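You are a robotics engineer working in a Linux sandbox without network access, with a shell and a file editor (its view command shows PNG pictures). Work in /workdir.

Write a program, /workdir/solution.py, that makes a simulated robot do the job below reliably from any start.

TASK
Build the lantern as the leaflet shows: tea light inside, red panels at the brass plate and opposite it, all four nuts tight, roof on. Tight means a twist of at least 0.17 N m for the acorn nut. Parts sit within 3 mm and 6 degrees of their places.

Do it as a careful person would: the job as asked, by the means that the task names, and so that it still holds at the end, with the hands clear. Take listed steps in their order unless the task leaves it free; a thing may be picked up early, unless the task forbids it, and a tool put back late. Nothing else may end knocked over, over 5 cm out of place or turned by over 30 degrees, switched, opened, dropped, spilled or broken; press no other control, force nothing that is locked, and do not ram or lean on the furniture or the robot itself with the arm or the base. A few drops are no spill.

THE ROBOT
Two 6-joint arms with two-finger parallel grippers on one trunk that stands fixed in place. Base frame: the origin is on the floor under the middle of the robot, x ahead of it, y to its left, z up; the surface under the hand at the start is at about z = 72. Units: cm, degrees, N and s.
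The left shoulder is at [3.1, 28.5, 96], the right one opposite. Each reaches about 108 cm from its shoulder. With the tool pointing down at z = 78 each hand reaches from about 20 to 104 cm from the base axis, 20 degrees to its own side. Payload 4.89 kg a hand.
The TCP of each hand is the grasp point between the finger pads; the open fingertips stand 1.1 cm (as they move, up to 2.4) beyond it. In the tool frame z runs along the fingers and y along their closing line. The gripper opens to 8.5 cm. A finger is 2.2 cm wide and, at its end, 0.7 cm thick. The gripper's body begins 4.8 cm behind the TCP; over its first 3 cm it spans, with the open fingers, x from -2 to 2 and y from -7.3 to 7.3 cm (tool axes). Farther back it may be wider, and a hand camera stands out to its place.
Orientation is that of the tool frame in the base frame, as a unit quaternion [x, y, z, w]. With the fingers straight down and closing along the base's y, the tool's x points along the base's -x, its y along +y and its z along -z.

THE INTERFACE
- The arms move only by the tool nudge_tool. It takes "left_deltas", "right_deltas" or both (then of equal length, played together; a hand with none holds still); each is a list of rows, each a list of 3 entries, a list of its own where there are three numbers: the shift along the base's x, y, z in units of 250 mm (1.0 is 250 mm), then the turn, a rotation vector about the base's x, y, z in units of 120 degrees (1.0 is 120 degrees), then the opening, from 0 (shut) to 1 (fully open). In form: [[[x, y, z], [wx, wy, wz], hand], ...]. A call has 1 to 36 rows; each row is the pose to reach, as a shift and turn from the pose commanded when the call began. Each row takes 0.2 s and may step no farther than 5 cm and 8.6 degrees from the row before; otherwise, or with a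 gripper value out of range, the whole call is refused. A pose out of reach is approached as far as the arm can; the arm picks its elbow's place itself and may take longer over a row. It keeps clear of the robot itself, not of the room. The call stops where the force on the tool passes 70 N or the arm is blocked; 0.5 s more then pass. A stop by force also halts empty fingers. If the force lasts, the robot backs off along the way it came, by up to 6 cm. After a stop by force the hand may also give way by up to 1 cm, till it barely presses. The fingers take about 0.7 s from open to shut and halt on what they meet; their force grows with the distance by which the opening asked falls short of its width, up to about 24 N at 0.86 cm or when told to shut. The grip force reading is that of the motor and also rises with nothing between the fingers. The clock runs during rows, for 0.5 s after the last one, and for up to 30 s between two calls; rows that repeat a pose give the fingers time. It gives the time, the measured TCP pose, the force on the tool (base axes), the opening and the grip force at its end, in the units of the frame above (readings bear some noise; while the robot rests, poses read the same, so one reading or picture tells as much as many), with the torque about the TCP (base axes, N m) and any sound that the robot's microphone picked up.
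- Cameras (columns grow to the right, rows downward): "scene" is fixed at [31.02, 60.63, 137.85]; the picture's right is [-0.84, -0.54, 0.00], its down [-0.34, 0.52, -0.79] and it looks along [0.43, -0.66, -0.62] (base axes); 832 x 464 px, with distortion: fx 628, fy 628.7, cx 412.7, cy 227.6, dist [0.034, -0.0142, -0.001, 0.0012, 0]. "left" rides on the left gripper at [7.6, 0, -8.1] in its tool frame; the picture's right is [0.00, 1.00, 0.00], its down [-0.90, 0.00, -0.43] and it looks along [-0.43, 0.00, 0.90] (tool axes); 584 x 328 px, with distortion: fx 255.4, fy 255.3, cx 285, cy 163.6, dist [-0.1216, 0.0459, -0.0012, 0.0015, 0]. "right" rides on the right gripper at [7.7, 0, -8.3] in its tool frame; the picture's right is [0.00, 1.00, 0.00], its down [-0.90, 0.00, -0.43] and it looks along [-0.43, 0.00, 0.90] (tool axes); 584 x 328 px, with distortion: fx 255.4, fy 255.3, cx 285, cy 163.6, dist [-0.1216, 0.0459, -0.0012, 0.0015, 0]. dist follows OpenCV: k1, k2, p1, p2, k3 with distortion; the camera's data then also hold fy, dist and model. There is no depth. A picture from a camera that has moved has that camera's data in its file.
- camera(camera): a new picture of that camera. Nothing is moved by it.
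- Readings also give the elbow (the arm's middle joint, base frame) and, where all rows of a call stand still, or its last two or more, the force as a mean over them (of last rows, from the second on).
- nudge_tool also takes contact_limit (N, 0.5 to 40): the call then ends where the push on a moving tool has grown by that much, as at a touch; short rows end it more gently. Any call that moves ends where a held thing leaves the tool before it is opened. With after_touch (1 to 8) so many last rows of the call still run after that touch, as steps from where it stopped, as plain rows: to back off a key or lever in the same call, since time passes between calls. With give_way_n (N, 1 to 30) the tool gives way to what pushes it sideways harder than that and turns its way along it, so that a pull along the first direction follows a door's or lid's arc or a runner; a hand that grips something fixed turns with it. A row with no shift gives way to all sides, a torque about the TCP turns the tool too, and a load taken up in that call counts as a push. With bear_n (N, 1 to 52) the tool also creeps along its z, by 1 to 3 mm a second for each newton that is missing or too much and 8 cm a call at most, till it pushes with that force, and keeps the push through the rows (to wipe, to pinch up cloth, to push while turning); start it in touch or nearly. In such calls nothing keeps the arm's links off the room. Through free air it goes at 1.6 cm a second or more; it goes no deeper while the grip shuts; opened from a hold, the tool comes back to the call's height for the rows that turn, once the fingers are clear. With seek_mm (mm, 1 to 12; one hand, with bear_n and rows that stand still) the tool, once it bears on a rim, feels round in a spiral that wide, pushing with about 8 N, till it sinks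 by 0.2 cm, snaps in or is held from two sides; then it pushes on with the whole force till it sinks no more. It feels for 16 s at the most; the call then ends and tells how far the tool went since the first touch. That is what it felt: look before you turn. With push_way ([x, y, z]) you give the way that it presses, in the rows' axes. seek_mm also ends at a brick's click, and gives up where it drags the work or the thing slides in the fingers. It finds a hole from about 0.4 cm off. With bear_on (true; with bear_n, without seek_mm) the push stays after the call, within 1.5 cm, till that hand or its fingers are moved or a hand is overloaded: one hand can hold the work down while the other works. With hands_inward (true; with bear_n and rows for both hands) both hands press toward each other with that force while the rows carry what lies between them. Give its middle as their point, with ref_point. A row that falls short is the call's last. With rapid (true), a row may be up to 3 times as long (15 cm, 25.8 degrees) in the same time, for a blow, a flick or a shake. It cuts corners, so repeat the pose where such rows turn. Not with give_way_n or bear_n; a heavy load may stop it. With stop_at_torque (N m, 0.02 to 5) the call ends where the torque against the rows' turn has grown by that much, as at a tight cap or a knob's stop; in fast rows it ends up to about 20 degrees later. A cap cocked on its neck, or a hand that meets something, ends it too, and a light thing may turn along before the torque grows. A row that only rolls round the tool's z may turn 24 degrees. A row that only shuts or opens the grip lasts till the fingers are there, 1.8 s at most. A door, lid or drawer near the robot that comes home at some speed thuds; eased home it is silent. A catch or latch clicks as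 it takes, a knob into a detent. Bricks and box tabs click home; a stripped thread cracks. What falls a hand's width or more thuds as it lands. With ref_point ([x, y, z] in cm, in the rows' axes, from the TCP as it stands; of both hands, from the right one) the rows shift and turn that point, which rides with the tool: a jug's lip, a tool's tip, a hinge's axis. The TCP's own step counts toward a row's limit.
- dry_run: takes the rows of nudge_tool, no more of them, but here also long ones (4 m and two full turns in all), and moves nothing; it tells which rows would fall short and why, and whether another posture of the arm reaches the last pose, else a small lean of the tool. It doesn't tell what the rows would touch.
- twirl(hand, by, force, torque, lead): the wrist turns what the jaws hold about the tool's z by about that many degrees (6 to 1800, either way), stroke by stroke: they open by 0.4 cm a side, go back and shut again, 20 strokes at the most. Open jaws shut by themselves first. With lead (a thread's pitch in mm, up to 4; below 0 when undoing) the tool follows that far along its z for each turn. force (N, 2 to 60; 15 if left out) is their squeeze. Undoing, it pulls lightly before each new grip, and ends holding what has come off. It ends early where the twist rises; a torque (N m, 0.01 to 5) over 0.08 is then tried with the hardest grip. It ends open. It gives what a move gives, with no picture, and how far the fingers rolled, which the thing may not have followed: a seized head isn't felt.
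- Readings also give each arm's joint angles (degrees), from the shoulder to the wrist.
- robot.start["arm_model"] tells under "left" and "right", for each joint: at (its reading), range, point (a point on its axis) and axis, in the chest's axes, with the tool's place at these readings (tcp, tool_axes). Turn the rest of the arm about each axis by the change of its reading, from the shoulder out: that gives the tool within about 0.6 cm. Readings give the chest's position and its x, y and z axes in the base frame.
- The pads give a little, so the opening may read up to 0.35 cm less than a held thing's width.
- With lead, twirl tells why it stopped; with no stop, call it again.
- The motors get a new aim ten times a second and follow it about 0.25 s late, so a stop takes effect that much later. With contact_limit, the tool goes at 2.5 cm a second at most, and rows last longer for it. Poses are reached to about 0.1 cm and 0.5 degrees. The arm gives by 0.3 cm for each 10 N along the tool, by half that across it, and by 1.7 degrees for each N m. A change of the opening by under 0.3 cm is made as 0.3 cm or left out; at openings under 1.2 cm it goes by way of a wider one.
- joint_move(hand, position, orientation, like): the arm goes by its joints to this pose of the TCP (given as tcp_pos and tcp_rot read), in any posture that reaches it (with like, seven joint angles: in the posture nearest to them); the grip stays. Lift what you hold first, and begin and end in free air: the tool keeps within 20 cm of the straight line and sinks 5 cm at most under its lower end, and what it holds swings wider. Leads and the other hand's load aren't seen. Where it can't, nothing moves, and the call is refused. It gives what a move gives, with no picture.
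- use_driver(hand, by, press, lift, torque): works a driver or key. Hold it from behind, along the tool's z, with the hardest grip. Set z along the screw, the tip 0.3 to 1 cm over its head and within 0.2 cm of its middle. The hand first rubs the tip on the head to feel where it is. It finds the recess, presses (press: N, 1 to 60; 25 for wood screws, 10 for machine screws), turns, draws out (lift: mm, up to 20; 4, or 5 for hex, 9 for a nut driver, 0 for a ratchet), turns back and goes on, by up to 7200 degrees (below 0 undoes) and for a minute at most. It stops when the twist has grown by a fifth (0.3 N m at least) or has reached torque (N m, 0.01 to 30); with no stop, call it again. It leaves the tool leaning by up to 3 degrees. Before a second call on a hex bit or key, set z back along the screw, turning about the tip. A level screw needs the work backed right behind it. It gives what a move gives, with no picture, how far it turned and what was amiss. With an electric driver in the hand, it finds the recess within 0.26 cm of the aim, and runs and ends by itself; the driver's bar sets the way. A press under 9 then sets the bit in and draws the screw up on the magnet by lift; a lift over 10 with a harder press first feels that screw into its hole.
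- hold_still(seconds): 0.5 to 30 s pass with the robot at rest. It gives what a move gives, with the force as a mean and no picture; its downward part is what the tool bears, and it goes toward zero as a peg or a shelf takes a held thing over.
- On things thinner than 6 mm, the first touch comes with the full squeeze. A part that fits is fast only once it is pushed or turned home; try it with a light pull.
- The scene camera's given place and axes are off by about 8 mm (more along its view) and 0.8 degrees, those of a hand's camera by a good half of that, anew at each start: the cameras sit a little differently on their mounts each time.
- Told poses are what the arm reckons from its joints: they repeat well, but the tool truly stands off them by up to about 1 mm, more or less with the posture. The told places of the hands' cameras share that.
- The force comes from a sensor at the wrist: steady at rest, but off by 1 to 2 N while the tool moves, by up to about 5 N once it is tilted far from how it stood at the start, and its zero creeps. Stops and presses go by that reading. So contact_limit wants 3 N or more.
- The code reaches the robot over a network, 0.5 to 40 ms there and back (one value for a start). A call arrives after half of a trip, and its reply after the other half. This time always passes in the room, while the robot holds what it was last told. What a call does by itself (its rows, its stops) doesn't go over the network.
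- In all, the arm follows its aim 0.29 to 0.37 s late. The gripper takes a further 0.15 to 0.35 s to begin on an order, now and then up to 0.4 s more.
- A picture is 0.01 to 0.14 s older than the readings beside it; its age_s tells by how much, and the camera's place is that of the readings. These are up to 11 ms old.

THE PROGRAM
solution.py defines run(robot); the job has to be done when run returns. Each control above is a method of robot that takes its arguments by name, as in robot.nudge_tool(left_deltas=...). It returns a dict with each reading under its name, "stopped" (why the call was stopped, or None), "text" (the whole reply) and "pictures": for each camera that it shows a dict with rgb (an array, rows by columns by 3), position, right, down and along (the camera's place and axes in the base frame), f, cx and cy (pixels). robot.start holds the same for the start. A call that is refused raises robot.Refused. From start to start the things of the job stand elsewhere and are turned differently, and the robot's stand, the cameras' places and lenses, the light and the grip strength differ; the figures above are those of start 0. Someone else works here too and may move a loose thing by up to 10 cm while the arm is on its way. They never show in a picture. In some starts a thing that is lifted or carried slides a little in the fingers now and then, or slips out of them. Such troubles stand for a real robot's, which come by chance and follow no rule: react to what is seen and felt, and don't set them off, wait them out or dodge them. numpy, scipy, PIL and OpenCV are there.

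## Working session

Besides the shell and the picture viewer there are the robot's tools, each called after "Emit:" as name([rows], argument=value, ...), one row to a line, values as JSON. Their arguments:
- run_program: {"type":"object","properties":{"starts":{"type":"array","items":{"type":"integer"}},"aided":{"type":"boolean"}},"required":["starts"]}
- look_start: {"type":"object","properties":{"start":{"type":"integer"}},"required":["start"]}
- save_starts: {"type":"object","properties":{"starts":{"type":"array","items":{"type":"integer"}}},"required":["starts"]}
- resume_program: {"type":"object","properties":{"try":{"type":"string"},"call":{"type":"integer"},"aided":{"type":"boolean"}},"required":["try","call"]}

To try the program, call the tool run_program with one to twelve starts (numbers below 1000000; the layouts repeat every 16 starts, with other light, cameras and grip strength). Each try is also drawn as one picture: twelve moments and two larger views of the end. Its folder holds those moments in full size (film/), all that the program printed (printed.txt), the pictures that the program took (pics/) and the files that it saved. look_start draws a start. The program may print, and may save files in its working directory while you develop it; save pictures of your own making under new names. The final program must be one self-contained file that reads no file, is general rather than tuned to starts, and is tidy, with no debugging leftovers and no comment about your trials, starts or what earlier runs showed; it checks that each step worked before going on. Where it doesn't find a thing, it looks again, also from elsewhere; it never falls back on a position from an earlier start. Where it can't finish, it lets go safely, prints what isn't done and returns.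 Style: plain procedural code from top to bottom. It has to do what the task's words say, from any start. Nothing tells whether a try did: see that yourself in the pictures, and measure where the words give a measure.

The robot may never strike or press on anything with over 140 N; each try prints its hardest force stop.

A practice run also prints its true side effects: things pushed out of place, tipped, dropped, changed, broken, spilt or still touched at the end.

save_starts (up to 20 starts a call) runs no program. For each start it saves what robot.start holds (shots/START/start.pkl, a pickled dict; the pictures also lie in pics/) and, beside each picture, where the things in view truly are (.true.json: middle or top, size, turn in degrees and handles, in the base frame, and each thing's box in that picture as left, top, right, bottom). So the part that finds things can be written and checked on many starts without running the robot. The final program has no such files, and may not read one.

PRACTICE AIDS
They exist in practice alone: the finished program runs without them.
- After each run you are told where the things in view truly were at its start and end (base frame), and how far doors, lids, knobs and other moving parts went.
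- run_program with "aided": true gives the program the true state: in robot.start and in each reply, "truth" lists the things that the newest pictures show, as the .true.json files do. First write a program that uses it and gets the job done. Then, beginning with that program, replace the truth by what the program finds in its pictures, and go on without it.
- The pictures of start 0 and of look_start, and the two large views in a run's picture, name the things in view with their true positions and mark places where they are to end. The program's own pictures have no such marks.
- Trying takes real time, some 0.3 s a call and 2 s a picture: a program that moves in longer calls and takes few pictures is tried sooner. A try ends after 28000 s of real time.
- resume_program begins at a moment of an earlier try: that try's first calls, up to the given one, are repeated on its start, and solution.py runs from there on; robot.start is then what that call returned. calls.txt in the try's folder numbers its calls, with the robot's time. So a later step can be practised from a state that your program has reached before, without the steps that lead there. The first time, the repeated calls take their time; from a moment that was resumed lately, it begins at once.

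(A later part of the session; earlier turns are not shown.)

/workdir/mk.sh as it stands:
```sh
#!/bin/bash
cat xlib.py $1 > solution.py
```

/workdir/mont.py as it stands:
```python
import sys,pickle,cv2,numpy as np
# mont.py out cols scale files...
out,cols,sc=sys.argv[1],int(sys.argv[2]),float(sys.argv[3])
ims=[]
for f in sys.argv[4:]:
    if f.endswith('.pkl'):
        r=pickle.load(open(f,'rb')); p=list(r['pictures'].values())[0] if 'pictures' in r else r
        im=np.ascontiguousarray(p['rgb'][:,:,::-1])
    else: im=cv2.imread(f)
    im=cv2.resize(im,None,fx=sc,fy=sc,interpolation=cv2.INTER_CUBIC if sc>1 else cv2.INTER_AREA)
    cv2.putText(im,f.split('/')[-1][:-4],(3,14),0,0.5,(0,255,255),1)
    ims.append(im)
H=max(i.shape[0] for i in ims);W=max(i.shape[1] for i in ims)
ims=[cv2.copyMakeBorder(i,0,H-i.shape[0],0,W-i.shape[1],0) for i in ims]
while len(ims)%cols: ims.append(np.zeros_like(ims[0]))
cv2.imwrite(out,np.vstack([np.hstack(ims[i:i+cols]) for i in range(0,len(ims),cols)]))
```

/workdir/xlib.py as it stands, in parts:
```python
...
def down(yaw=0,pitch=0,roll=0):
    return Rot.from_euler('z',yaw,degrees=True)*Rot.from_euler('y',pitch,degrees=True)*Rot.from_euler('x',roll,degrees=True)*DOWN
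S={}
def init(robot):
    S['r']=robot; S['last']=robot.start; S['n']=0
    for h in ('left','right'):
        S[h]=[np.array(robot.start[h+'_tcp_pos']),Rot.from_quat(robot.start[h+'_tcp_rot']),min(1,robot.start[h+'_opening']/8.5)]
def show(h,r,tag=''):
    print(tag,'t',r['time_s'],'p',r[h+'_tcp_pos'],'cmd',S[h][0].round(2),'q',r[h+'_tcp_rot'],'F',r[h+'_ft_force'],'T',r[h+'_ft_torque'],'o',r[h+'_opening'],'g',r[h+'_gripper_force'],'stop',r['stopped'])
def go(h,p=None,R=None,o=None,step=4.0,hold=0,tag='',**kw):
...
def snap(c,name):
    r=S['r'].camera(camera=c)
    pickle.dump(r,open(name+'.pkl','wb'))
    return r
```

View /workdir/v/a.png

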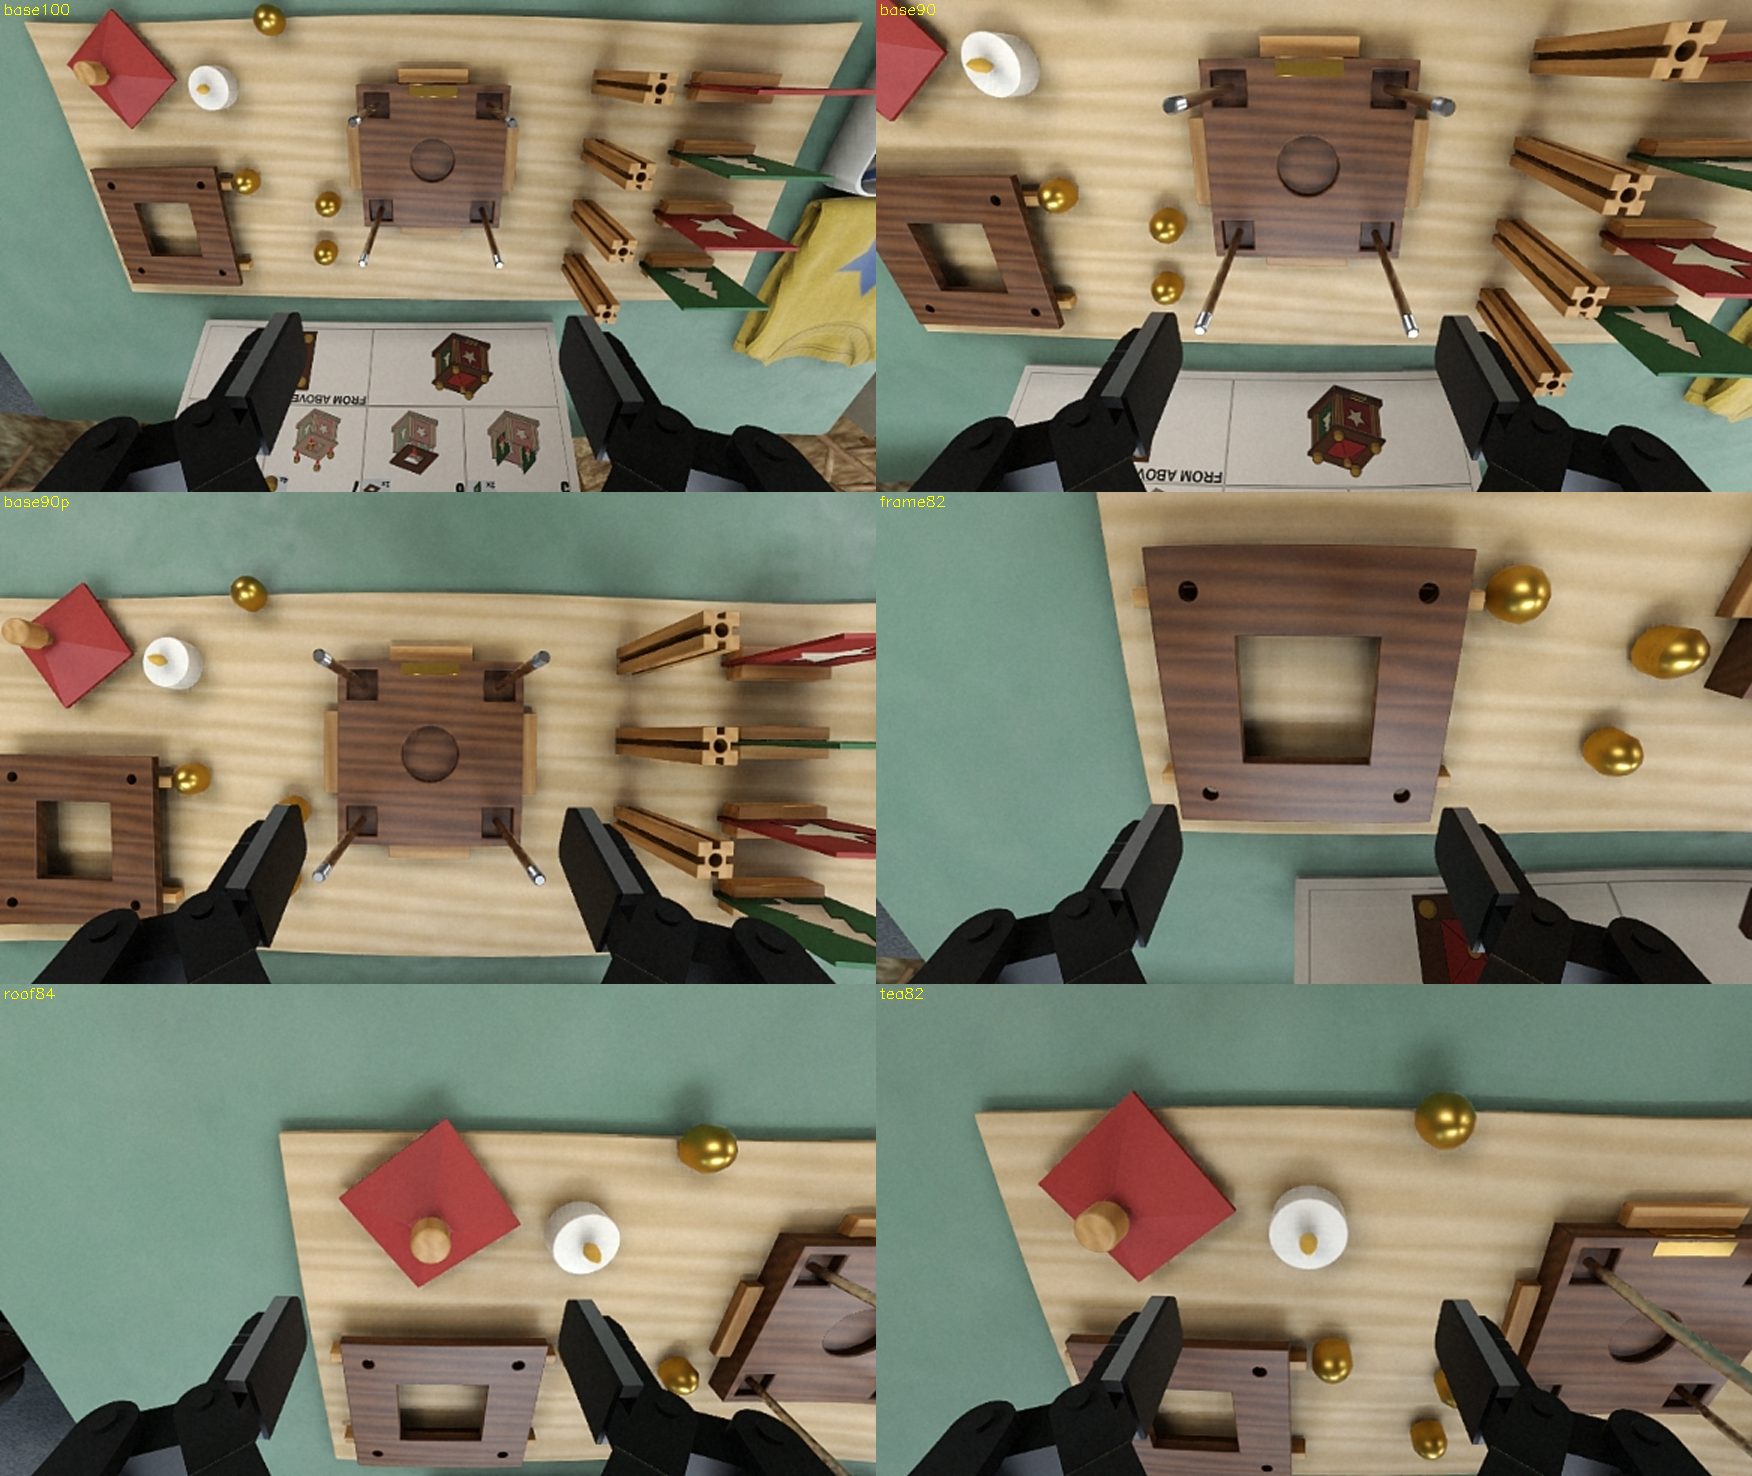

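View /workdir/v/b.png

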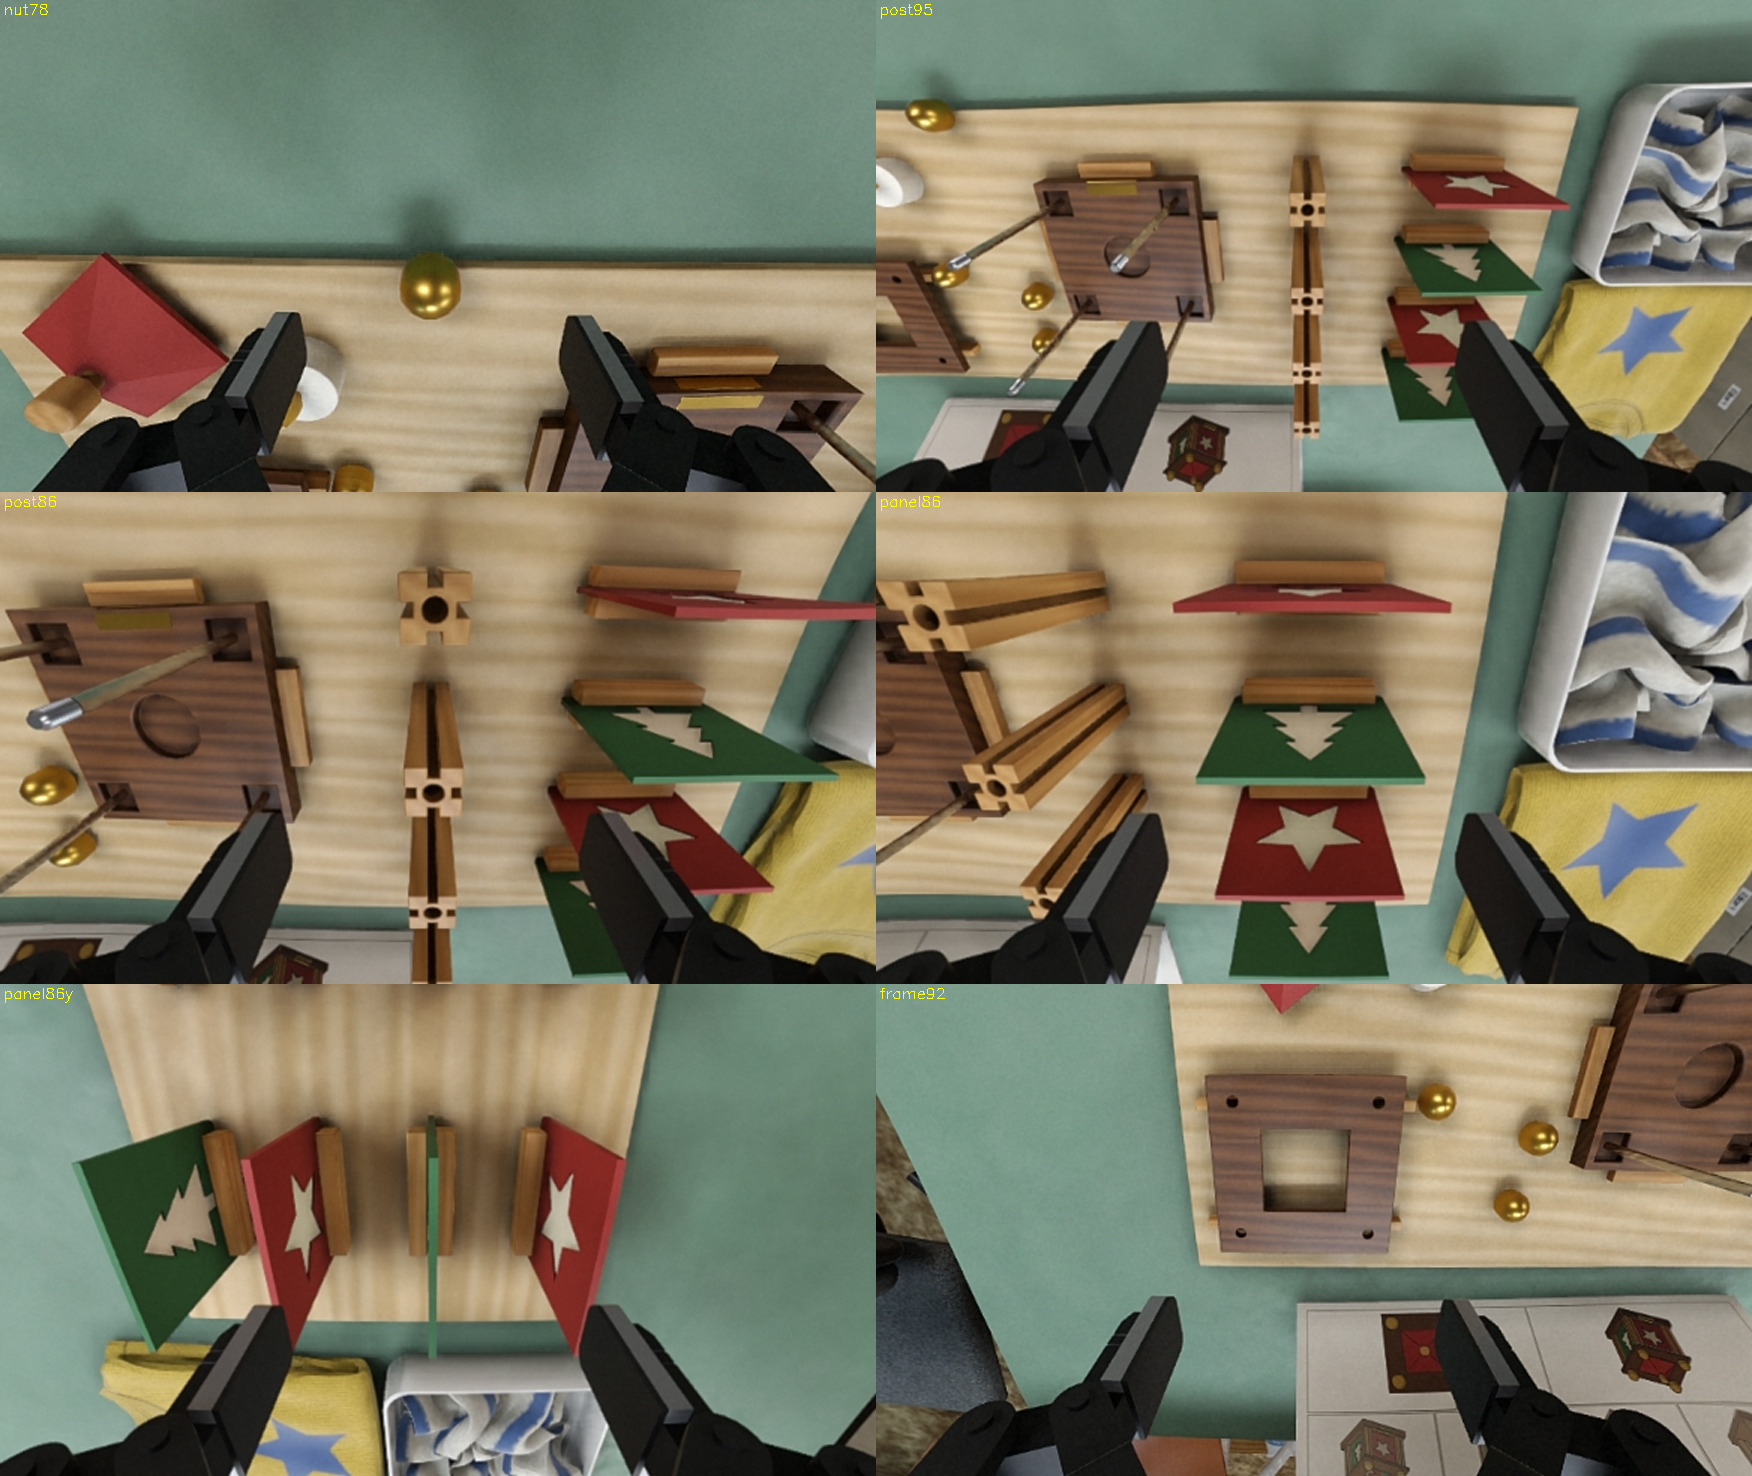

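```bash
cd /workdir; cat > vis0.py <<'E'
import numpy as np, cv2, pickle
from scipy.spatial.transform import Rotation as Rot
from scipy.optimize import least_squares
from scipy.ndimage import map_coordinates
def load(f):
    r=pickle.load(open(f,'rb')); h,p=list(r['pictures'].items())[0]
    A=np.array([p['right'],p['down'],p['along']]).T
    u,_,vt=np.linalg.svd(A)
    return dict(hand=h,rgb=p['rgb'],R=u@vt,t=np.array(p['position']),f=np.array([p['f'],p['fy']]),c=np.array([p['cx'],p['cy']]),dist=np.array(p['dist']),
       img=np.sqrt(cv2.GaussianBlur(p['rgb'].astype(np.float32),(0,0),0.6)+4)*16,name=f.split('/')[-1],truth=r.get('truth'))
def pose(v,m):
    return v['R']@Rot.from_rotvec(np.radians(m[3:6])).as_matrix(), v['t']+v['R']@m[:3]
def project(v,P,m):
    R,t=pose(v,m); Q=(np.asarray(P,float)-t)@R
    x,y=Q[...,0]/Q[...,2],Q[...,1]/Q[...,2]
    k1,k2,p1,p2,k3=v['dist']; r2=x*x+y*y; g=1+r2*(k1+r2*(k2+r2*k3))
    f=v['f']*(1+(m[6] if len(m)>6 else 0)); c=v['c']+(m[7:9] if len(m)>7 else 0)
    return np.stack([x*g+2*p1*x*y+p2*(r2+2*x*x),y*g+p1*(r2+2*y*y)+2*p2*x*y],-1)*f+c
def ray(v,uv,m):
    R,t=pose(v,m)
    K=np.array([[v['f'][0],0,v['c'][0]],[0,v['f'][1],v['c'][1]],[0,0,1]])
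    n=cv2.undistortPointsIter(np.array(uv,float).reshape(-1,1,2),K,v['dist'],None,None,(3,30,1e-9)).reshape(-1,2)
    d=np.c_[n,np.ones(len(n))]@R.T
    return t,d/np.linalg.norm(d,axis=1,keepdims=True)
def ortho(v,m,c,half,z,ppc=30):
    g=np.arange(-half*ppc,half*ppc+1)/ppc
    X,Y=np.meshgrid(g,g,indexing='ij')
    uv=project(v,np.stack([c[0]+X,c[1]+Y,0*X+z],-1),m).astype(np.float32)
    return cv2.remap(v['rgb'],uv[...,0],uv[...,1],cv2.INTER_CUBIC)
E
cat > t1.py <<'E'
from vis0 import *
d='runs/003_start2/'
B=np.array([71,-8.2,0])
V={n:load(d+n+'.pkl') for n in 'base100 base90 base90p base90m frame82 frame92 roof84 tea82 nut78'.split()}
# hand-picked points (1.5x montage coordinates)
def px(x,y,col,row): return (np.array([x-876*col,y-492*row])+.5)/1.5-.5
obs={'base100':dict(c0=px(357,85,0,0),c1=px(511,85,0,0),c2=px(364,228,0,0),c3=px(501,228,0,0),r0=px(353,123,0,0),r1=px(513,124,0,0),r2=px(362,264,0,0),r3=px(500,265,0,0),h0=px(111,185,0,0),h1=px(201,185,0,0),h2=px(137,271,0,0),h3=px(220,273,0,0),p0=px(661,89,0,0),p1=px(640,177,0,0),p2=px(622,251,0,0),p3=px(606,314,0,0)),
'base90':dict(c0=px(1199,59,1,0),c1=px(1420,59,1,0),c2=px(1216,258,1,0),c3=px(1400,259,1,0),r0=px(1170,106,1,0),r1=px(1448,107,1,0),r2=px(1200,329,1,0),r3=px(1413,332,1,0),h1=px(995,201,1,0),h2=px(930,309,1,0),h3=px(1035,312,1,0),p0=px(1686,51,1,0),p1=px(1628,195,1,0),p2=px(1588,302,1,0),p3=px(1552,384,1,0)),
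'base90p':dict(c0=px(338,660,0,1),c1=px(523,661,0,1),c2=px(337,845,0,1),c3=px(523,846,0,1),r0=px(319,655,0,1),r1=px(544,658,0,1),r2=px(319,877,0,1),r3=px(540,880,0,1),h0=px(12,776,0,1),h1=px(131,779,0,1),h2=px(12,902,0,1),h3=px(135,905,0,1),p0=px(722,630,0,1),p1=px(720,746,0,1),p2=px(715,860,0,1)),
'frame82':dict(h0=px(1188,591,1,1),h1=px(1429,593,1,1),h2=px(1210,793,1,1),h3=px(1402,796,1,1),w0=px(1235,635,1,1),w1=px(1381,637,1,1),w2=px(1244,763,1,1),w3=px(1371,765,1,1),f0=px(1142,547,1,1),f1=px(1476,549,1,1),f2=px(1182,820,1,1),f3=px(1430,822,1,1)),
'frame92':dict(h0=px(1232,1101,1,2),h1=px(1379,1102,1,2),h2=px(1241,1233,1,2),h3=px(1368,1234,1,2),w0=px(1260,1129,1,2),w1=px(1350,1130,1,2),w2=px(1264,1211,1,2),w3=px(1346,1212,1,2),f0=px(1205,1075,1,2),f1=px(1407,1076,1,2),f2=px(1221,1251,1,2),f3=px(1389,1253,1,2)),
'roof84':dict(h0=px(368,1364,0,2),h1=px(518,1365,0,2),h2=px(377,1454,0,2),h3=px(502,1455,0,2))}
names=sorted({k for o in obs.values() for k in o})
def res(x):
    P=dict(zip(names,x[6:].reshape(-1,3)))
    return np.concatenate([project(V[n],P[k],x[:6])-uv for n,o in obs.items() for k,uv in o.items()]+[x[:6]*0.7])
x0=np.r_[np.zeros(6),np.tile(B+[0,0,75],len(names))]
s=least_squares(res,x0);print(s.x[:6].round(3),np.sqrt(np.mean(s.fun**2)))
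for k,p in zip(names,s.x[6:].reshape(-1,3)):print(k,(p-B).round(2))
E
python3 t1.py; python3 - <<'E'
import pickle,numpy as np
from scipy.spatial.transform import Rotation as Rot
for s in range(8):
    d=pickle.load(open(f'/workdir/shots/{s}/start.pkl','rb'))
    for h in ('left','right'):
        p=d['pictures'][h];R=Rot.from_quat(d[h+'_tcp_rot']).as_matrix()
        print(s,h,(R.T@(p['position']-d[h+'_tcp_pos'])).round(2),(R.T@p['along']).round(3),(R.T@p['right']).round(3),p['f'],p['fy'],p['cx'],p['cy'],p['dist'],p['rgb'].shape)
E
```

```text
[-0.063 -0.2   -0.681 -0.412 -0.258 -0.584] 0.4185052146618397
c0 [-6.53 -6.42 74.96]
c1 [-6.62  6.51 74.49]
c2 [ 6.51 -6.54 74.88]
c3 [ 6.53  6.69 74.61]
f0 [  0.43 -33.77  74.28]
f1 [  0.41 -20.64  75.04]
f2 [ 13.27 -33.49  75.14]
f3 [ 13.27 -20.58  75.12]
h0 [  2.1  -31.85  74.94]
h1 [  2.12 -22.23  74.94]
h2 [ 11.73 -31.87  74.95]
h3 [ 11.71 -22.25  75.02]
p0 [-7.08 15.23 82.35]
p1 [-1.   15.16 82.38]
p2 [ 5.04 15.15 82.42]
p3 [11.06 15.1  82.43]
r0 [-4.86 -4.85 85.17]
r1 [-4.86  4.89 84.86]
r2 [ 4.93 -4.94 84.94]
r3 [ 4.96  4.9  84.89]
w0 [  4.28 -30.41  72.93]
w1 [  3.63 -24.3   76.45]
w2 [ 10.02 -30.07  74.77]
w3 [  9.61 -24.09  75.63]
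0 left [ 7.54  0.03 -8.15] [-0.429  0.     0.903] [-0.  1. -0.] 255.4 255.3 285.0 163.6 [-0.1216  0.0459 -0.0012  0.0015  0.    ] (328, 584, 3)
0 right [ 7.72  0.04 -8.32] [-0.431  0.     0.903] [0.001 1.    0.   ] 255.4 255.3 285.0 163.6 [-0.1216  0.0459 -0.0012  0.0015  0.    ] (328, 584, 3)
1 left [ 7.67  0.07 -8.35] [-0.429  0.001  0.903] [ 0.     1.    -0.001] 255.4 255.3 285.0 163.6 [-0.1216  0.0459 -0.0012  0.0015  0.    ] (328, 584, 3)
1 right [ 7.74  0.02 -8.33] [-0.43   0.001  0.903] [-0.     1.    -0.001] 255.4 255.3 285.0 163.6 [-0.1216  0.0459 -0.0012  0.0015  0.    ] (328, 584, 3)
2 left [ 7.7  -0.03 -8.34] [-0.429 -0.001  0.904] [-0.001  1.     0.001] 255.4 255.3 285.0 163.6 [-0.1216  0.0459 -0.0012  0.0015  0.    ] (328, 584, 3)
2 right [ 7.63 -0.03 -8.33] [-0.429 -0.001  0.903] [-0.001  1.     0.001] 255.4 255.3 285.0 163.6 [-0.1216  0.0459 -0.0012  0.0015  0.    ] (328, 584, 3)
3 left [ 7.72  0.02 -8.33] [-0.431  0.001  0.903] [ 0.     1.    -0.001] 255.4 255.3 285.0 163.6 [-0.1216  0.0459 -0.0012  0.0015  0.    ] (328, 584, 3)
3 right [ 7.71 -0.02 -8.33] [-0.431  0.002  0.902] [ 0.002  1.    -0.002] 255.4 255.3 285.0 163.6 [-0.1216  0.0459 -0.0012  0.0015  0.    ] (328, 584, 3)
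4 left [ 7.65  0.02 -8.32] [-0.43   0.     0.903] [-0.  1. -0.] 255.4 255.3 285.0 163.6 [-0.1216  0.0459 -0.0012  0.0015  0.    ] (328, 584, 3)
4 right [ 7.72  0.06 -8.35] [-0.43  -0.     0.903] [-0.001  1.    -0.   ] 255.4 255.3 285.0 163.6 [-0.1216  0.0459 -0.0012  0.0015  0.    ] (328, 584, 3)
5 left [ 7.68  0.03 -8.31] [-0.431  0.     0.902] [-0.002  1.    -0.001] 255.4 255.3 285.0 163.6 [-0.1216  0.0459 -0.0012  0.0015  0.    ] (328, 584, 3)
5 right [ 7.71  0.03 -8.35] [-0.431  0.     0.903] [-0.  1. -0.] 255.4 255.3 285.0 163.6 [-0.1216  0.0459 -0.0012  0.0015  0.    ] (328, 584, 3)
6 left [ 7.63 -0.08 -8.33] [-0.429  0.001  0.903] [0.002 1.    0.   ] 255.4 255.3 285.0 163.6 [-0.1216  0.0459 -0.0012  0.0015  0.    ] (328, 584, 3)
6 right [ 7.61  0.04 -8.35] [-0.429  0.     0.903] [ 0.001  1.    -0.   ] 255.4 255.3 285.0 163.6 [-0.1216  0.0459 -0.0012  0.0015  0.    ] (328, 584, 3)
7 left [ 7.64 -0.04 -8.33] [-0.431 -0.002  0.902] [-0.001  1.     0.002] 255.4 255.3 285.0 163.6 [-0.1216  0.0459 -0.0012  0.0015  0.    ] (328, 584, 3)
7 right [ 7.64  0.01 -8.37] [-0.43  -0.002  0.903] [-0.002  1.     0.001] 255.4 255.3 285.0 163.6 [-0.1216  0.0459 -0.0012  0.0015  0.    ] (328, 584, 3)
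```

```bash
cd /workdir; cat > e2.py <<'E'
def rel(h,r,c):
    p=c['pictures'][h]; R=Rot.from_quat(r[h+'_tcp_rot']).as_matrix()
    print('   cam rel',(R.T@(p['position']-r[h+'_tcp_pos'])).round(3),(R.T@p['along']).round(4),(R.T@p['right']).round(4),p['age_s'],p['position'])
def run(robot):
    init(robot)
    B=np.array([71,-8.2,0])
    go('left',[55,35,102])
    h='right'
    r=go(h,B+[0,0,92],down()); rel(h,r,snap(h,'c0'))
    for k in range(2):
        r=go(h,tag='still'); rel(h,r,robot.camera(camera=h))
    r=robot.hold_still(seconds=1); show(h,r)
    for k in range(4):
        r=go(h,S[h][0]+[0.03,0.03,0.03],tag='small')
    for k in range(4):
        r=go(h,S[h][0]-[0.03,0.03,0.03],tag='small')
    for k in range(3):
        r=go(h,R=down(0.2*(k+1),0.2*(k+1),0.2*(k+1)),tag='rot')
    r=go(h,R=down(),o=0,hold=2); rel(h,r,snap(h,'closed'))
    r=go(h,o=2.4,hold=2); rel(h,r,snap(h,'o24'))
    r=go(h,o=8.5,hold=2)
    for i,(p,y,pi,ro) in enumerate([([4,0,90],0,0,0),([0,3,90],80,0,0),([0,-3,90],-80,0,0),([0,0,90],0,25,0),([-5,0,90],0,-15,0),([2,-5,90],0,0,25),([2,5,90],0,0,-25),([0,-8,104],0,20,0),([-3,0,92],160,0,0)]):
        if i==8: go(h,B+[0,0,95],down(80))
        r=go(h,B+p,down(y,pi,ro),hold=1); rel(h,r,snap(h,'cal%d'%i))
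        r=robot.hold_still(seconds=.5); show(h,r,'later')
E
./mk.sh e2.py
```

```text
(no output)
```

Emit:
run_program(starts=[2])

```text
start 2: the program ran to its end; ended at 59 s after 52 calls; force stops 0; side effects: none; picture: runs/004_start2/film.png
truly, at the start (base frame, cm): electric tea light middle [64.5, -27.7, 74.7], turned -90.0 degrees; grooved post middle [64.0, 6.8, 77.7], turned -90.0 degrees; grooved post middle [70.0, 6.8, 77.7], turned -90.0 degrees; grooved post middle [76.0, 6.8, 77.7], turned -90.0 degrees; grooved post middle [82.0, 6.8, 77.7], turned -90.0 degrees; star panel middle [64.0, 18.3, 77.3], turned -90.0 degrees; star panel middle [76.0, 18.3, 77.3], turned -90.0 degrees; tree panel middle [70.0, 18.3, 77.3], turned -90.0 degrees; tree panel middle [82.0, 18.3, 77.3], turned -90.0 degrees; top frame middle [78.0, -35.2, 74.5], turned -90.0 degrees; lantern roof middle [63.0, -36.1, 75.4], turned -143.0 degrees; acorn nut middle [59.3, -21.8, 74.1], turned 135.0 degrees; acorn nut middle [73.2, -26.2, 74.1], turned 3.0 degrees; acorn nut middle [75.5, -18.3, 74.1], turned 158.0 degrees; acorn nut middle [80.8, -19.1, 74.1], turned -155.0 degrees; lantern base middle [71.0, -8.2, 79.0], turned -90.0 degrees
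truly, at the end (base frame, cm): electric tea light middle [64.5, -27.7, 74.7], turned -90.0 degrees; grooved post middle [64.0, 6.8, 77.7], turned -90.0 degrees; grooved post middle [70.0, 6.8, 77.7], turned -90.0 degrees; grooved post middle [76.0, 6.8, 77.7], turned -90.0 degrees; grooved post middle [82.0, 6.8, 77.7], turned -90.0 degrees; star panel middle [64.0, 18.3, 77.3], turned -90.0 degrees; star panel middle [76.0, 18.3, 77.3], turned -90.0 degrees; tree panel middle [70.0, 18.3, 77.3], turned -90.0 degrees; tree panel middle [82.0, 18.3, 77.3], turned -90.0 degrees; top frame middle [78.0, -35.2, 74.5], turned -90.0 degrees; lantern roof middle [63.0, -36.1, 75.4], turned -143.0 degrees; acorn nut middle [59.3, -21.8, 74.1], turned 135.0 degrees; acorn nut middle [73.2, -26.2, 74.1], turned 3.0 degrees; acorn nut middle [75.5, -18.3, 74.1], turned 158.0 degrees; acorn nut middle [80.8, -19.1, 74.1], turned -155.0 degrees; lantern base middle [71.0, -8.2, 79.0], turned -90.0 degrees
2 -0.039 -8.374] [-0.4294 -0.0018  0.9031] [-0.0018  1.      0.0011] 0.105 [ 67.6   -8.18 100.82]
later t 39.8 p [71.02, -8.13, 90.0] cmd [71.  -8.2 90. ] q [0.0, 0.976, 0.0, -0.217] F [-0.7, 1.1, 1.3] T [-0.1, -0.18, 0.09] o 8.52 g 0.2 stop None
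 t 41.9 p [65.97, -8.17, 89.99] cmd [66.  -8.2 90. ] q [0.0, 0.992, 0.0, 0.13] F [0.6, -0.1, 0.1] T [0.0, 0.12, -0.02] o 8.52 g 0.1 stop None
   cam rel [ 7.669 -0.05  -8.306] [-0.4297 -0.0018  0.903 ] [-4.0e-04  1.0e+00  1.8e-03] 0.125 [56.42 -8.22 96.04]
later t 43.0 p [65.98, -8.17, 89.98] cmd [66.  -8.2 90. ] q [0.0, 0.992, -0.001, 0.13] F [0.6, -0.4, 0.0] T [0.03, 0.11, -0.01] o 8.52 g 0.2 stop None
 t 44.7 p [73.06, -13.16, 90.02] cmd [ 73.  -13.2  90. ] q [0.002, 0.976, 0.217, -0.001] F [1.0, 0.8, -1.7] T [-0.02, 0.13, 0.06] o 8.52 g 0.0 stop None
   cam rel [ 7.669 -0.033 -8.371] [-4.302e-01 -7.000e-04  9.027e-01] [-3.e-04  1.e+00  6.e-04] 0.126 [ 65.4  -16.71  97.61]
later t 45.8 p [73.05, -13.16, 90.0] cmd [ 73.  -13.2  90. ] q [0.002, 0.976, 0.217, -0.001] F [0.8, 1.0, -1.6] T [-0.05, 0.11, 0.05] o 8.52 g 0.0 stop None
 t 48.1 p [73.02, -3.12, 90.05] cmd [73.  -3.2 90. ] q [-0.003, 0.976, -0.217, 0.001] F [-1.4, 0.1, 2.1] T [0.13, -0.16, 0.08] o 8.52 g 0.1 stop None
   cam rel [ 7.643 -0.037 -8.312] [-4.276e-01 -9.000e-04  9.040e-01] [-8.e-04  1.e+00  6.e-04] 0.135 [65.35  0.32 97.59]
later t 49.2 p [73.01, -3.17, 90.04] cmd [73.  -3.2 90. ] q [-0.002, 0.976, -0.217, 0.0] F [-1.2, 0.4, 1.9] T [0.08, -0.15, 0.08] o 8.52 g 0.0 stop None
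 t 51.1 p [71.02, -16.11, 104.03] cmd [ 71.  -16.2 104. ] q [0.0, 0.985, 0.002, -0.174] F [-0.8, 1.2, 0.8] T [-0.13, -0.12, 0.08] o 8.52 g 0.0 stop None
   cam rel [ 7.661 -0.062 -8.34 ] [-0.4286 -0.0017  0.9035] [-0.0018  1.      0.001 ] 0.123 [ 66.68 -16.21 114.49]
later t 52.2 p [71.03, -16.08, 104.0] cmd [ 71.  -16.2 104. ] q [0.0, 0.985, 0.001, -0.174] F [-0.7, 1.0, 0.6] T [-0.11, -0.11, 0.07] o 8.52 g 0.0 stop None
 t 55.1 p [71.04, -8.15, 94.99] cmd [71.  -8.2 95. ] q [-0.643, 0.765, -0.002, -0.003] F [0.0, -0.2, 0.6] T [0.03, 0.0, 0.02] o 8.52 g 0.0 stop None
 t 58.2 p [68.02, -8.12, 92.0] cmd [68.  -8.2 92. ] q [0.985, -0.175, 0.001, 0.001] F [0.2, -0.2, 0.6] T [0.05, 0.05, 0.0] o 8.52 g 0.1 stop None
   cam rel [ 7.736  0.026 -8.342] [-0.4316  0.001   0.902 ] [-0.002   1.     -0.0021] 0.136 [ 75.26 -10.79 100.36]
later t 59.3 p [68.02, -8.13, 92.0] cmd [68.  -8.2 92. ] q [0.984, -0.176, 0.001, 0.002] F [0.1, -0.3, 0.5] T [0.07, 0.03, 0.01] o 8.52 g 0.2 stop None
```

```bash
cd /workdir; head -42 runs/004_start2/printed.txt | sed -e 's/ F .* o / o /' -e 's/stop None//' | cut -c1-170
```

```text
 t 1.9 p [54.98, 35.08, 102.0] cmd [ 55.  35. 102.] q [0.0, 1.0, -0.002, 0.001] o 8.52 g 0.1 
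 t 4.2 p [71.02, -8.15, 91.95] cmd [71.  -8.2 92. ] q [0.001, 1.0, -0.002, 0.0] o 8.52 g 0.1 
   cam rel [ 7.67  -0.039 -8.32 ] [-0.43   -0.      0.9029] [8.e-04 1.e+00 4.e-04] 0.105 [ 63.35  -8.14 100.27]
still t 5.2 p [71.01, -8.16, 91.94] cmd [71.  -8.2 92. ] q [0.001, 1.0, -0.001, 0.001] o 8.52 g 0.0 
   cam rel [ 7.643 -0.062 -8.375] [-4.281e-01 -1.000e-04  9.038e-01] [8.e-04 1.e+00 6.e-04] 0.118 [ 63.35  -8.19 100.3 ]
still t 6.2 p [71.01, -8.17, 91.93] cmd [71.  -8.2 92. ] q [0.001, 1.0, -0.001, 0.0] o 8.52 g 0.1 
   cam rel [ 7.66  -0.052 -8.37 ] [-4.299e-01 -2.000e-04  9.029e-01] [9.e-04 1.e+00 7.e-04] 0.13 [ 63.35  -8.19 100.3 ]
 t 7.7 p [71.01, -8.17, 91.93] cmd [71.  -8.2 92. ] q [0.001, 1.0, -0.001, 0.001] o 8.52 g 0.0 
small t 8.6 p [71.01, -8.17, 91.94] cmd [71.03 -8.17 92.03] q [0.001, 1.0, -0.001, 0.001] o 8.52 g 0.1 
small t 9.6 p [71.1, -8.12, 92.04] cmd [71.06 -8.14 92.06] q [0.0, 1.0, -0.001, 0.0] o 8.52 g 0.1 
small t 10.5 p [71.1, -8.12, 92.04] cmd [71.09 -8.11 92.09] q [0.0, 1.0, -0.001, 0.0] o 8.52 g 0.0 
small t 11.4 p [71.19, -8.06, 92.05] cmd [71.12 -8.08 92.12] q [0.001, 1.0, -0.001, 0.0] o 8.52 g 0.1 
small t 12.3 p [71.1, -8.13, 92.05] cmd [71.09 -8.11 92.09] q [0.001, 1.0, -0.001, 0.001] o 8.52 g 0.2 
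small t 13.2 p [71.09, -8.13, 92.05] cmd [71.06 -8.14 92.06] q [0.0, 1.0, -0.001, 0.001] o 8.52 g 0.2 
small t 14.1 p [71.09, -8.13, 92.05] cmd [71.03 -8.17 92.03] q [0.0, 1.0, -0.001, 0.0] o 8.52 g 0.1 
small t 15.1 p [71.02, -8.18, 91.93] cmd [71.  -8.2 92. ] q [0.001, 1.0, -0.001, 0.001] o 8.52 g 0.0 
rot t 16.0 p [71.02, -8.18, 91.94] cmd [71.  -8.2 92. ] q [0.001, 1.0, 0.003, -0.002] o 8.52 g 0.1 
rot t 16.9 p [71.03, -8.18, 91.94] cmd [71.  -8.2 92. ] q [-0.003, 1.0, 0.003, -0.002] o 8.52 g 0.0 
rot t 17.8 p [71.03, -8.19, 91.94] cmd [71.  -8.2 92. ] q [-0.004, 1.0, 0.006, -0.004] o 8.52 g 0.1 
 t 19.1 p [71.03, -8.17, 91.95] cmd [71.  -8.2 92. ] q [0.0, 1.0, 0.0, 0.0] o 0.0 g 24.3 
   cam rel [ 7.68 -0.03 -8.36] [-4.296e-01 -4.000e-04  9.031e-01] [0.e+00 1.e+00 5.e-04] 0.135 [ 63.35  -8.2  100.31]
 t 20.9 p [71.03, -8.17, 91.95] cmd [71.  -8.2 92. ] q [0.0, 1.0, 0.0, 0.0] o 2.4 g 0.1 
   cam rel [ 7.68 -0.03 -8.36] [-4.295e-01 -3.000e-04  9.031e-01] [1.e-04 1.e+00 4.e-04] 0.121 [ 63.35  -8.2  100.31]
 t 23.0 p [71.03, -8.17, 91.95] cmd [71.  -8.2 92. ] q [0.0, 1.0, 0.0, 0.0] o 8.52 g 0.1 
 t 24.3 p [74.96, -8.15, 89.93] cmd [75.  -8.2 90. ] q [0.0, 1.0, 0.0, 0.0] o 8.52 g 0.0 
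   cam rel [ 7.65 -0.05 -8.39] [-4.291e-01 -2.000e-04  9.032e-01] [0.e+00 1.e+00 2.e-04] 0.133 [67.31 -8.2  98.32]
later t 25.4 p [74.96, -8.15, 89.93] cmd [75.  -8.2 90. ] q [0.0, 1.0, 0.0, 0.0] o 8.52 g 0.0 
 t 28.5 p [71.02, -5.19, 89.93] cmd [71.  -5.2 90. ] q [-0.643, 0.766, 0.001, 0.001] o 8.52 g 0.1 
   cam rel [ 7.705 -0.048 -8.372] [-4.283e-01  4.000e-04  9.037e-01] [ 3.e-04  1.e+00 -3.e-04] 0.115 [ 69.73 -12.81  98.28]
later t 29.6 p [71.02, -5.19, 89.92] cmd [71.  -5.2 90. ] q [-0.643, 0.766, 0.001, 0.001] o 8.52 g 0.0 
 t 34.5 p [71.03, -11.13, 89.95] cmd [ 71.  -11.2  90. ] q [0.643, 0.766, -0.001, 0.001] o 8.52 g 0.0 
   cam rel [ 7.623e+00 -7.000e-03 -8.352e+00] [-4.301e-01  4.000e-04  9.027e-01] [ 3.e-04  1.e+00 -2.e-04] 0.123 [69.7  -3.6  98.28]
later t 35.6 p [71.03, -11.12, 89.96] cmd [ 71.  -11.2  90. ] q [0.642, 0.767, 0.0, 0.001] o 8.52 g 0.2 
 t 38.7 p [71.01, -8.13, 89.98] cmd [71.  -8.2 90. ] q [-0.001, 0.976, 0.0, -0.217] o 8.52 g 0.0 
   cam rel [ 7.682 -0.039 -8.374] [-0.4294 -0.0018  0.9031] [-0.0018  1.      0.0011] 0.105 [ 67.6   -8.18 100.82]
later t 39.8 p [71.02, -8.13, 90.0] cmd [71.  -8.2 90. ] q [0.0, 0.976, 0.0, -0.217] o 8.52 g 0.2 
 t 41.9 p [65.97, -8.17, 89.99] cmd [66.  -8.2 90. ] q [0.0, 0.992, 0.0, 0.13] o 8.52 g 0.1 
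   cam rel [ 7.669 -0.05  -8.306] [-0.4297 -0.0018  0.903 ] [-4.0e-04  1.0e+00  1.8e-03] 0.125 [56.42 -8.22 96.04]
later t 43.0 p [65.98, -8.17, 89.98] cmd [66.  -8.2 90. ] q [0.0, 0.992, -0.001, 0.13] o 8.52 g 0.2 
 t 44.7 p [73.06, -13.16, 90.02] cmd [ 73.  -13.2  90. ] q [0.002, 0.976, 0.217, -0.001] o 8.52 g 0.0 
   cam rel [ 7.669 -0.033 -8.371] [-4.302e-01 -7.000e-04  9.027e-01] [-3.e-04  1.e+00  6.e-04] 0.126 [ 65.4  -16.71  97.61]
later t 45.8 p [73.05, -13.16, 90.0] cmd [ 73.  -13.2  90. ] q [0.002, 0.976, 0.217, -0.001] o 8.52 g 0.0 
```

```bash
cd /workdir
sed -i "s/^    print(tag,'t',r\['time_s'\]/    log(tag,'t',r['time_s']/" xlib.py
cat >> xlib.py <<'E'
def log(*a):
    with open('log.txt','a') as f: print(*a,file=f)
E
cat > e3.py <<'E'
def run(robot):
    init(robot)
    B=np.array([71,-8.2,92])
    go('left',[55,35,102])
    h='right'
    go(h,B,down())
    rng=np.random.default_rng(0)
    out=[]
    for sc,hold in ((0.3,0),(0.3,2),(3,0),(3,2)):
        for k in range(14):
            r=go(h,B+rng.uniform(-sc,sc,3),hold=hold)
            out.append((sc,hold,S[h][0],np.array(r[h+'_tcp_pos']),r[h+'_tcp_rot']))
    go(h,B)
    for k in range(20):
        r=go(h,B+[0,0.02*k,0]); out.append((0,0,S[h][0],np.array(r[h+'_tcp_pos']),r[h+'_tcp_rot']))
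    for k in range(20):
        go(h,B+[0,0,0.5])
        r=go(h,B+[0,0.02*k,0]); out.append((0,1,S[h][0],np.array(r[h+'_tcp_pos']),r[h+'_tcp_rot']))
    pickle.dump(out,open('out.pkl','wb'))
E
./mk.sh e3.py
```

```text
(no output)
```

Emit:
run_program(starts=[2], aided=true)

```text
start 2: the program ran to its end; ended at 126 s after 119 calls; force stops 0; side effects: none; picture: runs/005_start2/film.png
truly, at the start (base frame, cm): electric tea light middle [64.5, -27.7, 74.7], turned -90.0 degrees; grooved post middle [64.0, 6.8, 77.7], turned -90.0 degrees; grooved post middle [70.0, 6.8, 77.7], turned -90.0 degrees; grooved post middle [76.0, 6.8, 77.7], turned -90.0 degrees; grooved post middle [82.0, 6.8, 77.7], turned -90.0 degrees; star panel middle [64.0, 18.3, 77.3], turned -90.0 degrees; star panel middle [76.0, 18.3, 77.3], turned -90.0 degrees; tree panel middle [70.0, 18.3, 77.3], turned -90.0 degrees; tree panel middle [82.0, 18.3, 77.3], turned -90.0 degrees; top frame middle [78.0, -35.2, 74.5], turned -90.0 degrees; lantern roof middle [63.0, -36.1, 75.4], turned -143.0 degrees; acorn nut middle [59.3, -21.8, 74.1], turned 135.0 degrees; acorn nut middle [73.2, -26.2, 74.1], turned 3.0 degrees; acorn nut middle [75.5, -18.3, 74.1], turned 158.0 degrees; acorn nut middle [80.8, -19.1, 74.1], turned -155.0 degrees; lantern base middle [71.0, -8.2, 79.0], turned -90.0 degrees
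truly, at the end (base frame, cm): electric tea light middle [64.5, -27.7, 74.7], turned -90.0 degrees; grooved post middle [64.0, 6.8, 77.7], turned -90.0 degrees; grooved post middle [70.0, 6.8, 77.7], turned -90.0 degrees; grooved post middle [76.0, 6.8, 77.7], turned -90.0 degrees; grooved post middle [82.0, 6.8, 77.7], turned -90.0 degrees; star panel middle [64.0, 18.3, 77.3], turned -90.0 degrees; star panel middle [76.0, 18.3, 77.3], turned -90.0 degrees; tree panel middle [70.0, 18.3, 77.3], turned -90.0 degrees; tree panel middle [82.0, 18.3, 77.3], turned -90.0 degrees; top frame middle [78.0, -35.2, 74.5], turned -90.0 degrees; lantern roof middle [63.0, -36.1, 75.4], turned -143.0 degrees; acorn nut middle [59.3, -21.8, 74.1], turned 135.0 degrees; acorn nut middle [73.2, -26.2, 74.1], turned 3.0 degrees; acorn nut middle [75.5, -18.3, 74.1], turned 158.0 degrees; acorn nut middle [80.8, -19.1, 74.1], turned -155.0 degrees; lantern base middle [71.0, -8.2, 79.0], turned -90.0 degrees
```

```bash
cd /workdir; python3 - <<'E'
import pickle,numpy as np,glob
o=pickle.load(open(sorted(glob.glob('runs/*/out.pkl'))[-1],'rb'))
for key in [(0.3,0),(0.3,2),(3,0),(3,2)]:
    e=np.array([x[3]-x[2] for x in o if x[:2]==key]);print(key,e.mean(0).round(3),e.std(0).round(3),e.min(0).round(2),e.max(0).round(2))
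for key in [(0,0),(0,1)]:
    print(np.array([x[3]-[71,-8.2,92] for x in o if x[:2]==key]).T.round(2).tolist())
E
```

```text
(0.3, 0) [ 0.001  0.037 -0.012] [0.023 0.032 0.026] [-0.04 -0.03 -0.08] [0.06 0.09 0.03]
(0.3, 2) [-0.008  0.044 -0.02 ] [0.027 0.027 0.024] [-0.05 -0.01 -0.05] [0.05 0.09 0.03]
(3, 0) [-0.033  0.035 -0.012] [0.029 0.021 0.026] [-0.07  0.   -0.06] [0.02 0.06 0.02]
(3, 2) [-0.013  0.012  0.015] [0.025 0.018 0.031] [-0.05 -0.02 -0.07] [0.03 0.05 0.06]
[[-0.03, -0.03, -0.03, -0.03, -0.03, 0.03, 0.04, 0.04, 0.04, -0.02, -0.02, -0.02, 0.06, 0.07, 0.07, 0.01, 0.01, 0.01, 0.01, 0.01], [0.02, 0.02, 0.02, 0.02, 0.02, 0.14, 0.13, 0.13, 0.13, 0.21, 0.21, 0.21, 0.26, 0.26, 0.26, 0.38, 0.37, 0.37, 0.37, 0.37], [-0.01, 0.0, 0.0, 0.0, 0.0, 0.01, 0.02, 0.02, 0.02, 0.01, 0.01, 0.01, 0.0, 0.0, 0.0, 0.01, 0.01, 0.0, 0.0, 0.01]]
[[0.0, 0.0, 0.02, 0.01, -0.05, 0.04, 0.04, 0.04, 0.06, 0.0, 0.01, 0.03, 0.01, 0.03, 0.0, 0.01, 0.04, 0.0, 0.01, 0.02], [0.02, 0.04, 0.04, 0.03, 0.13, 0.18, 0.19, 0.16, 0.17, 0.21, 0.22, 0.25, 0.25, 0.24, 0.32, 0.32, 0.36, 0.38, 0.38, 0.37], [0.03, 0.0, 0.03, 0.03, 0.0, 0.01, 0.03, 0.04, 0.04, 0.02, -0.02, -0.01, -0.01, -0.01, 0.05, 0.05, 0.01, 0.01, 0.0, 0.01]]
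```

```bash
cd /workdir; cat >> xlib.py <<'E'
def things(name,r=None):
    r=r or S['r'].camera(camera='scene')
    return [t for t in r['truth'] if name in t['name']]
def tlog(name,c,tag):
    r=snap(c,tag)
    log('TRUTH',tag,[(t['centre'],t['yaw'],t['tilt']) for t in r['truth'] if name in t['name']])
def up(h,z,**k): 
    p=S[h][0].copy();p[2]=z
    return go(h,p,**k)
E
cat > e4.py <<'E'
def run(robot):
    init(robot)
    B=np.array([71,-8.2,0])
    go('left',[55,35,102])
    h='right'
    go(h,[64.5,-27.7,84],down(),6)
    up(h,76.0); go(h,o=0,tag='grip tea'); up(h,92); tlog('tea',h,'tea_held')
    go(h,B+[0,0,92]); up(h,78.5); tlog('tea',h,'tea_over')
    up(h,76.5,contact_limit=4,step=.3,tag='tea down'); go(h,o=5); up(h,92); tlog('tea',h,'tea_in')
    go(h,[60,-35,100])
    h='left'
    for i,(sx,sy) in enumerate([(1,-1),(1,1),(-1,-1),(-1,1)]):
        P=B+[11-6*i,15,0]
        go(h,P+[0,0,98.5],down(),4.5); up(h,81.9); go(h,o=0,tag='grip post'); 
        up(h,97); tlog('post',h,'post_held%d'%i)
        T=B+[4.8*sx,4.8*sy,0]+[[0,0,0],[0.1,0,0],[0,0.15,0],[-0.2,0,0]][i]
        go(h,T+[0,0,97]); up(h,94.8); tlog('post',h,'post_over%d'%i)
        r=up(h,92,contact_limit=5,step=.3,tag='post start')
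        if r['stopped']:
            r=go(h,bear_n=8,seek_mm=3,tag='seek'); log(r['text'])
            S[h][0]=np.array(r[h+'_tcp_pos'])
        r=up(h,82,contact_limit=8,step=1,tag='post down')
        go(h,o=4.5); up(h,98.5); tlog('post',h,'post_in%d'%i)
E
./mk.sh e4.py
```

```text
(no output)
```

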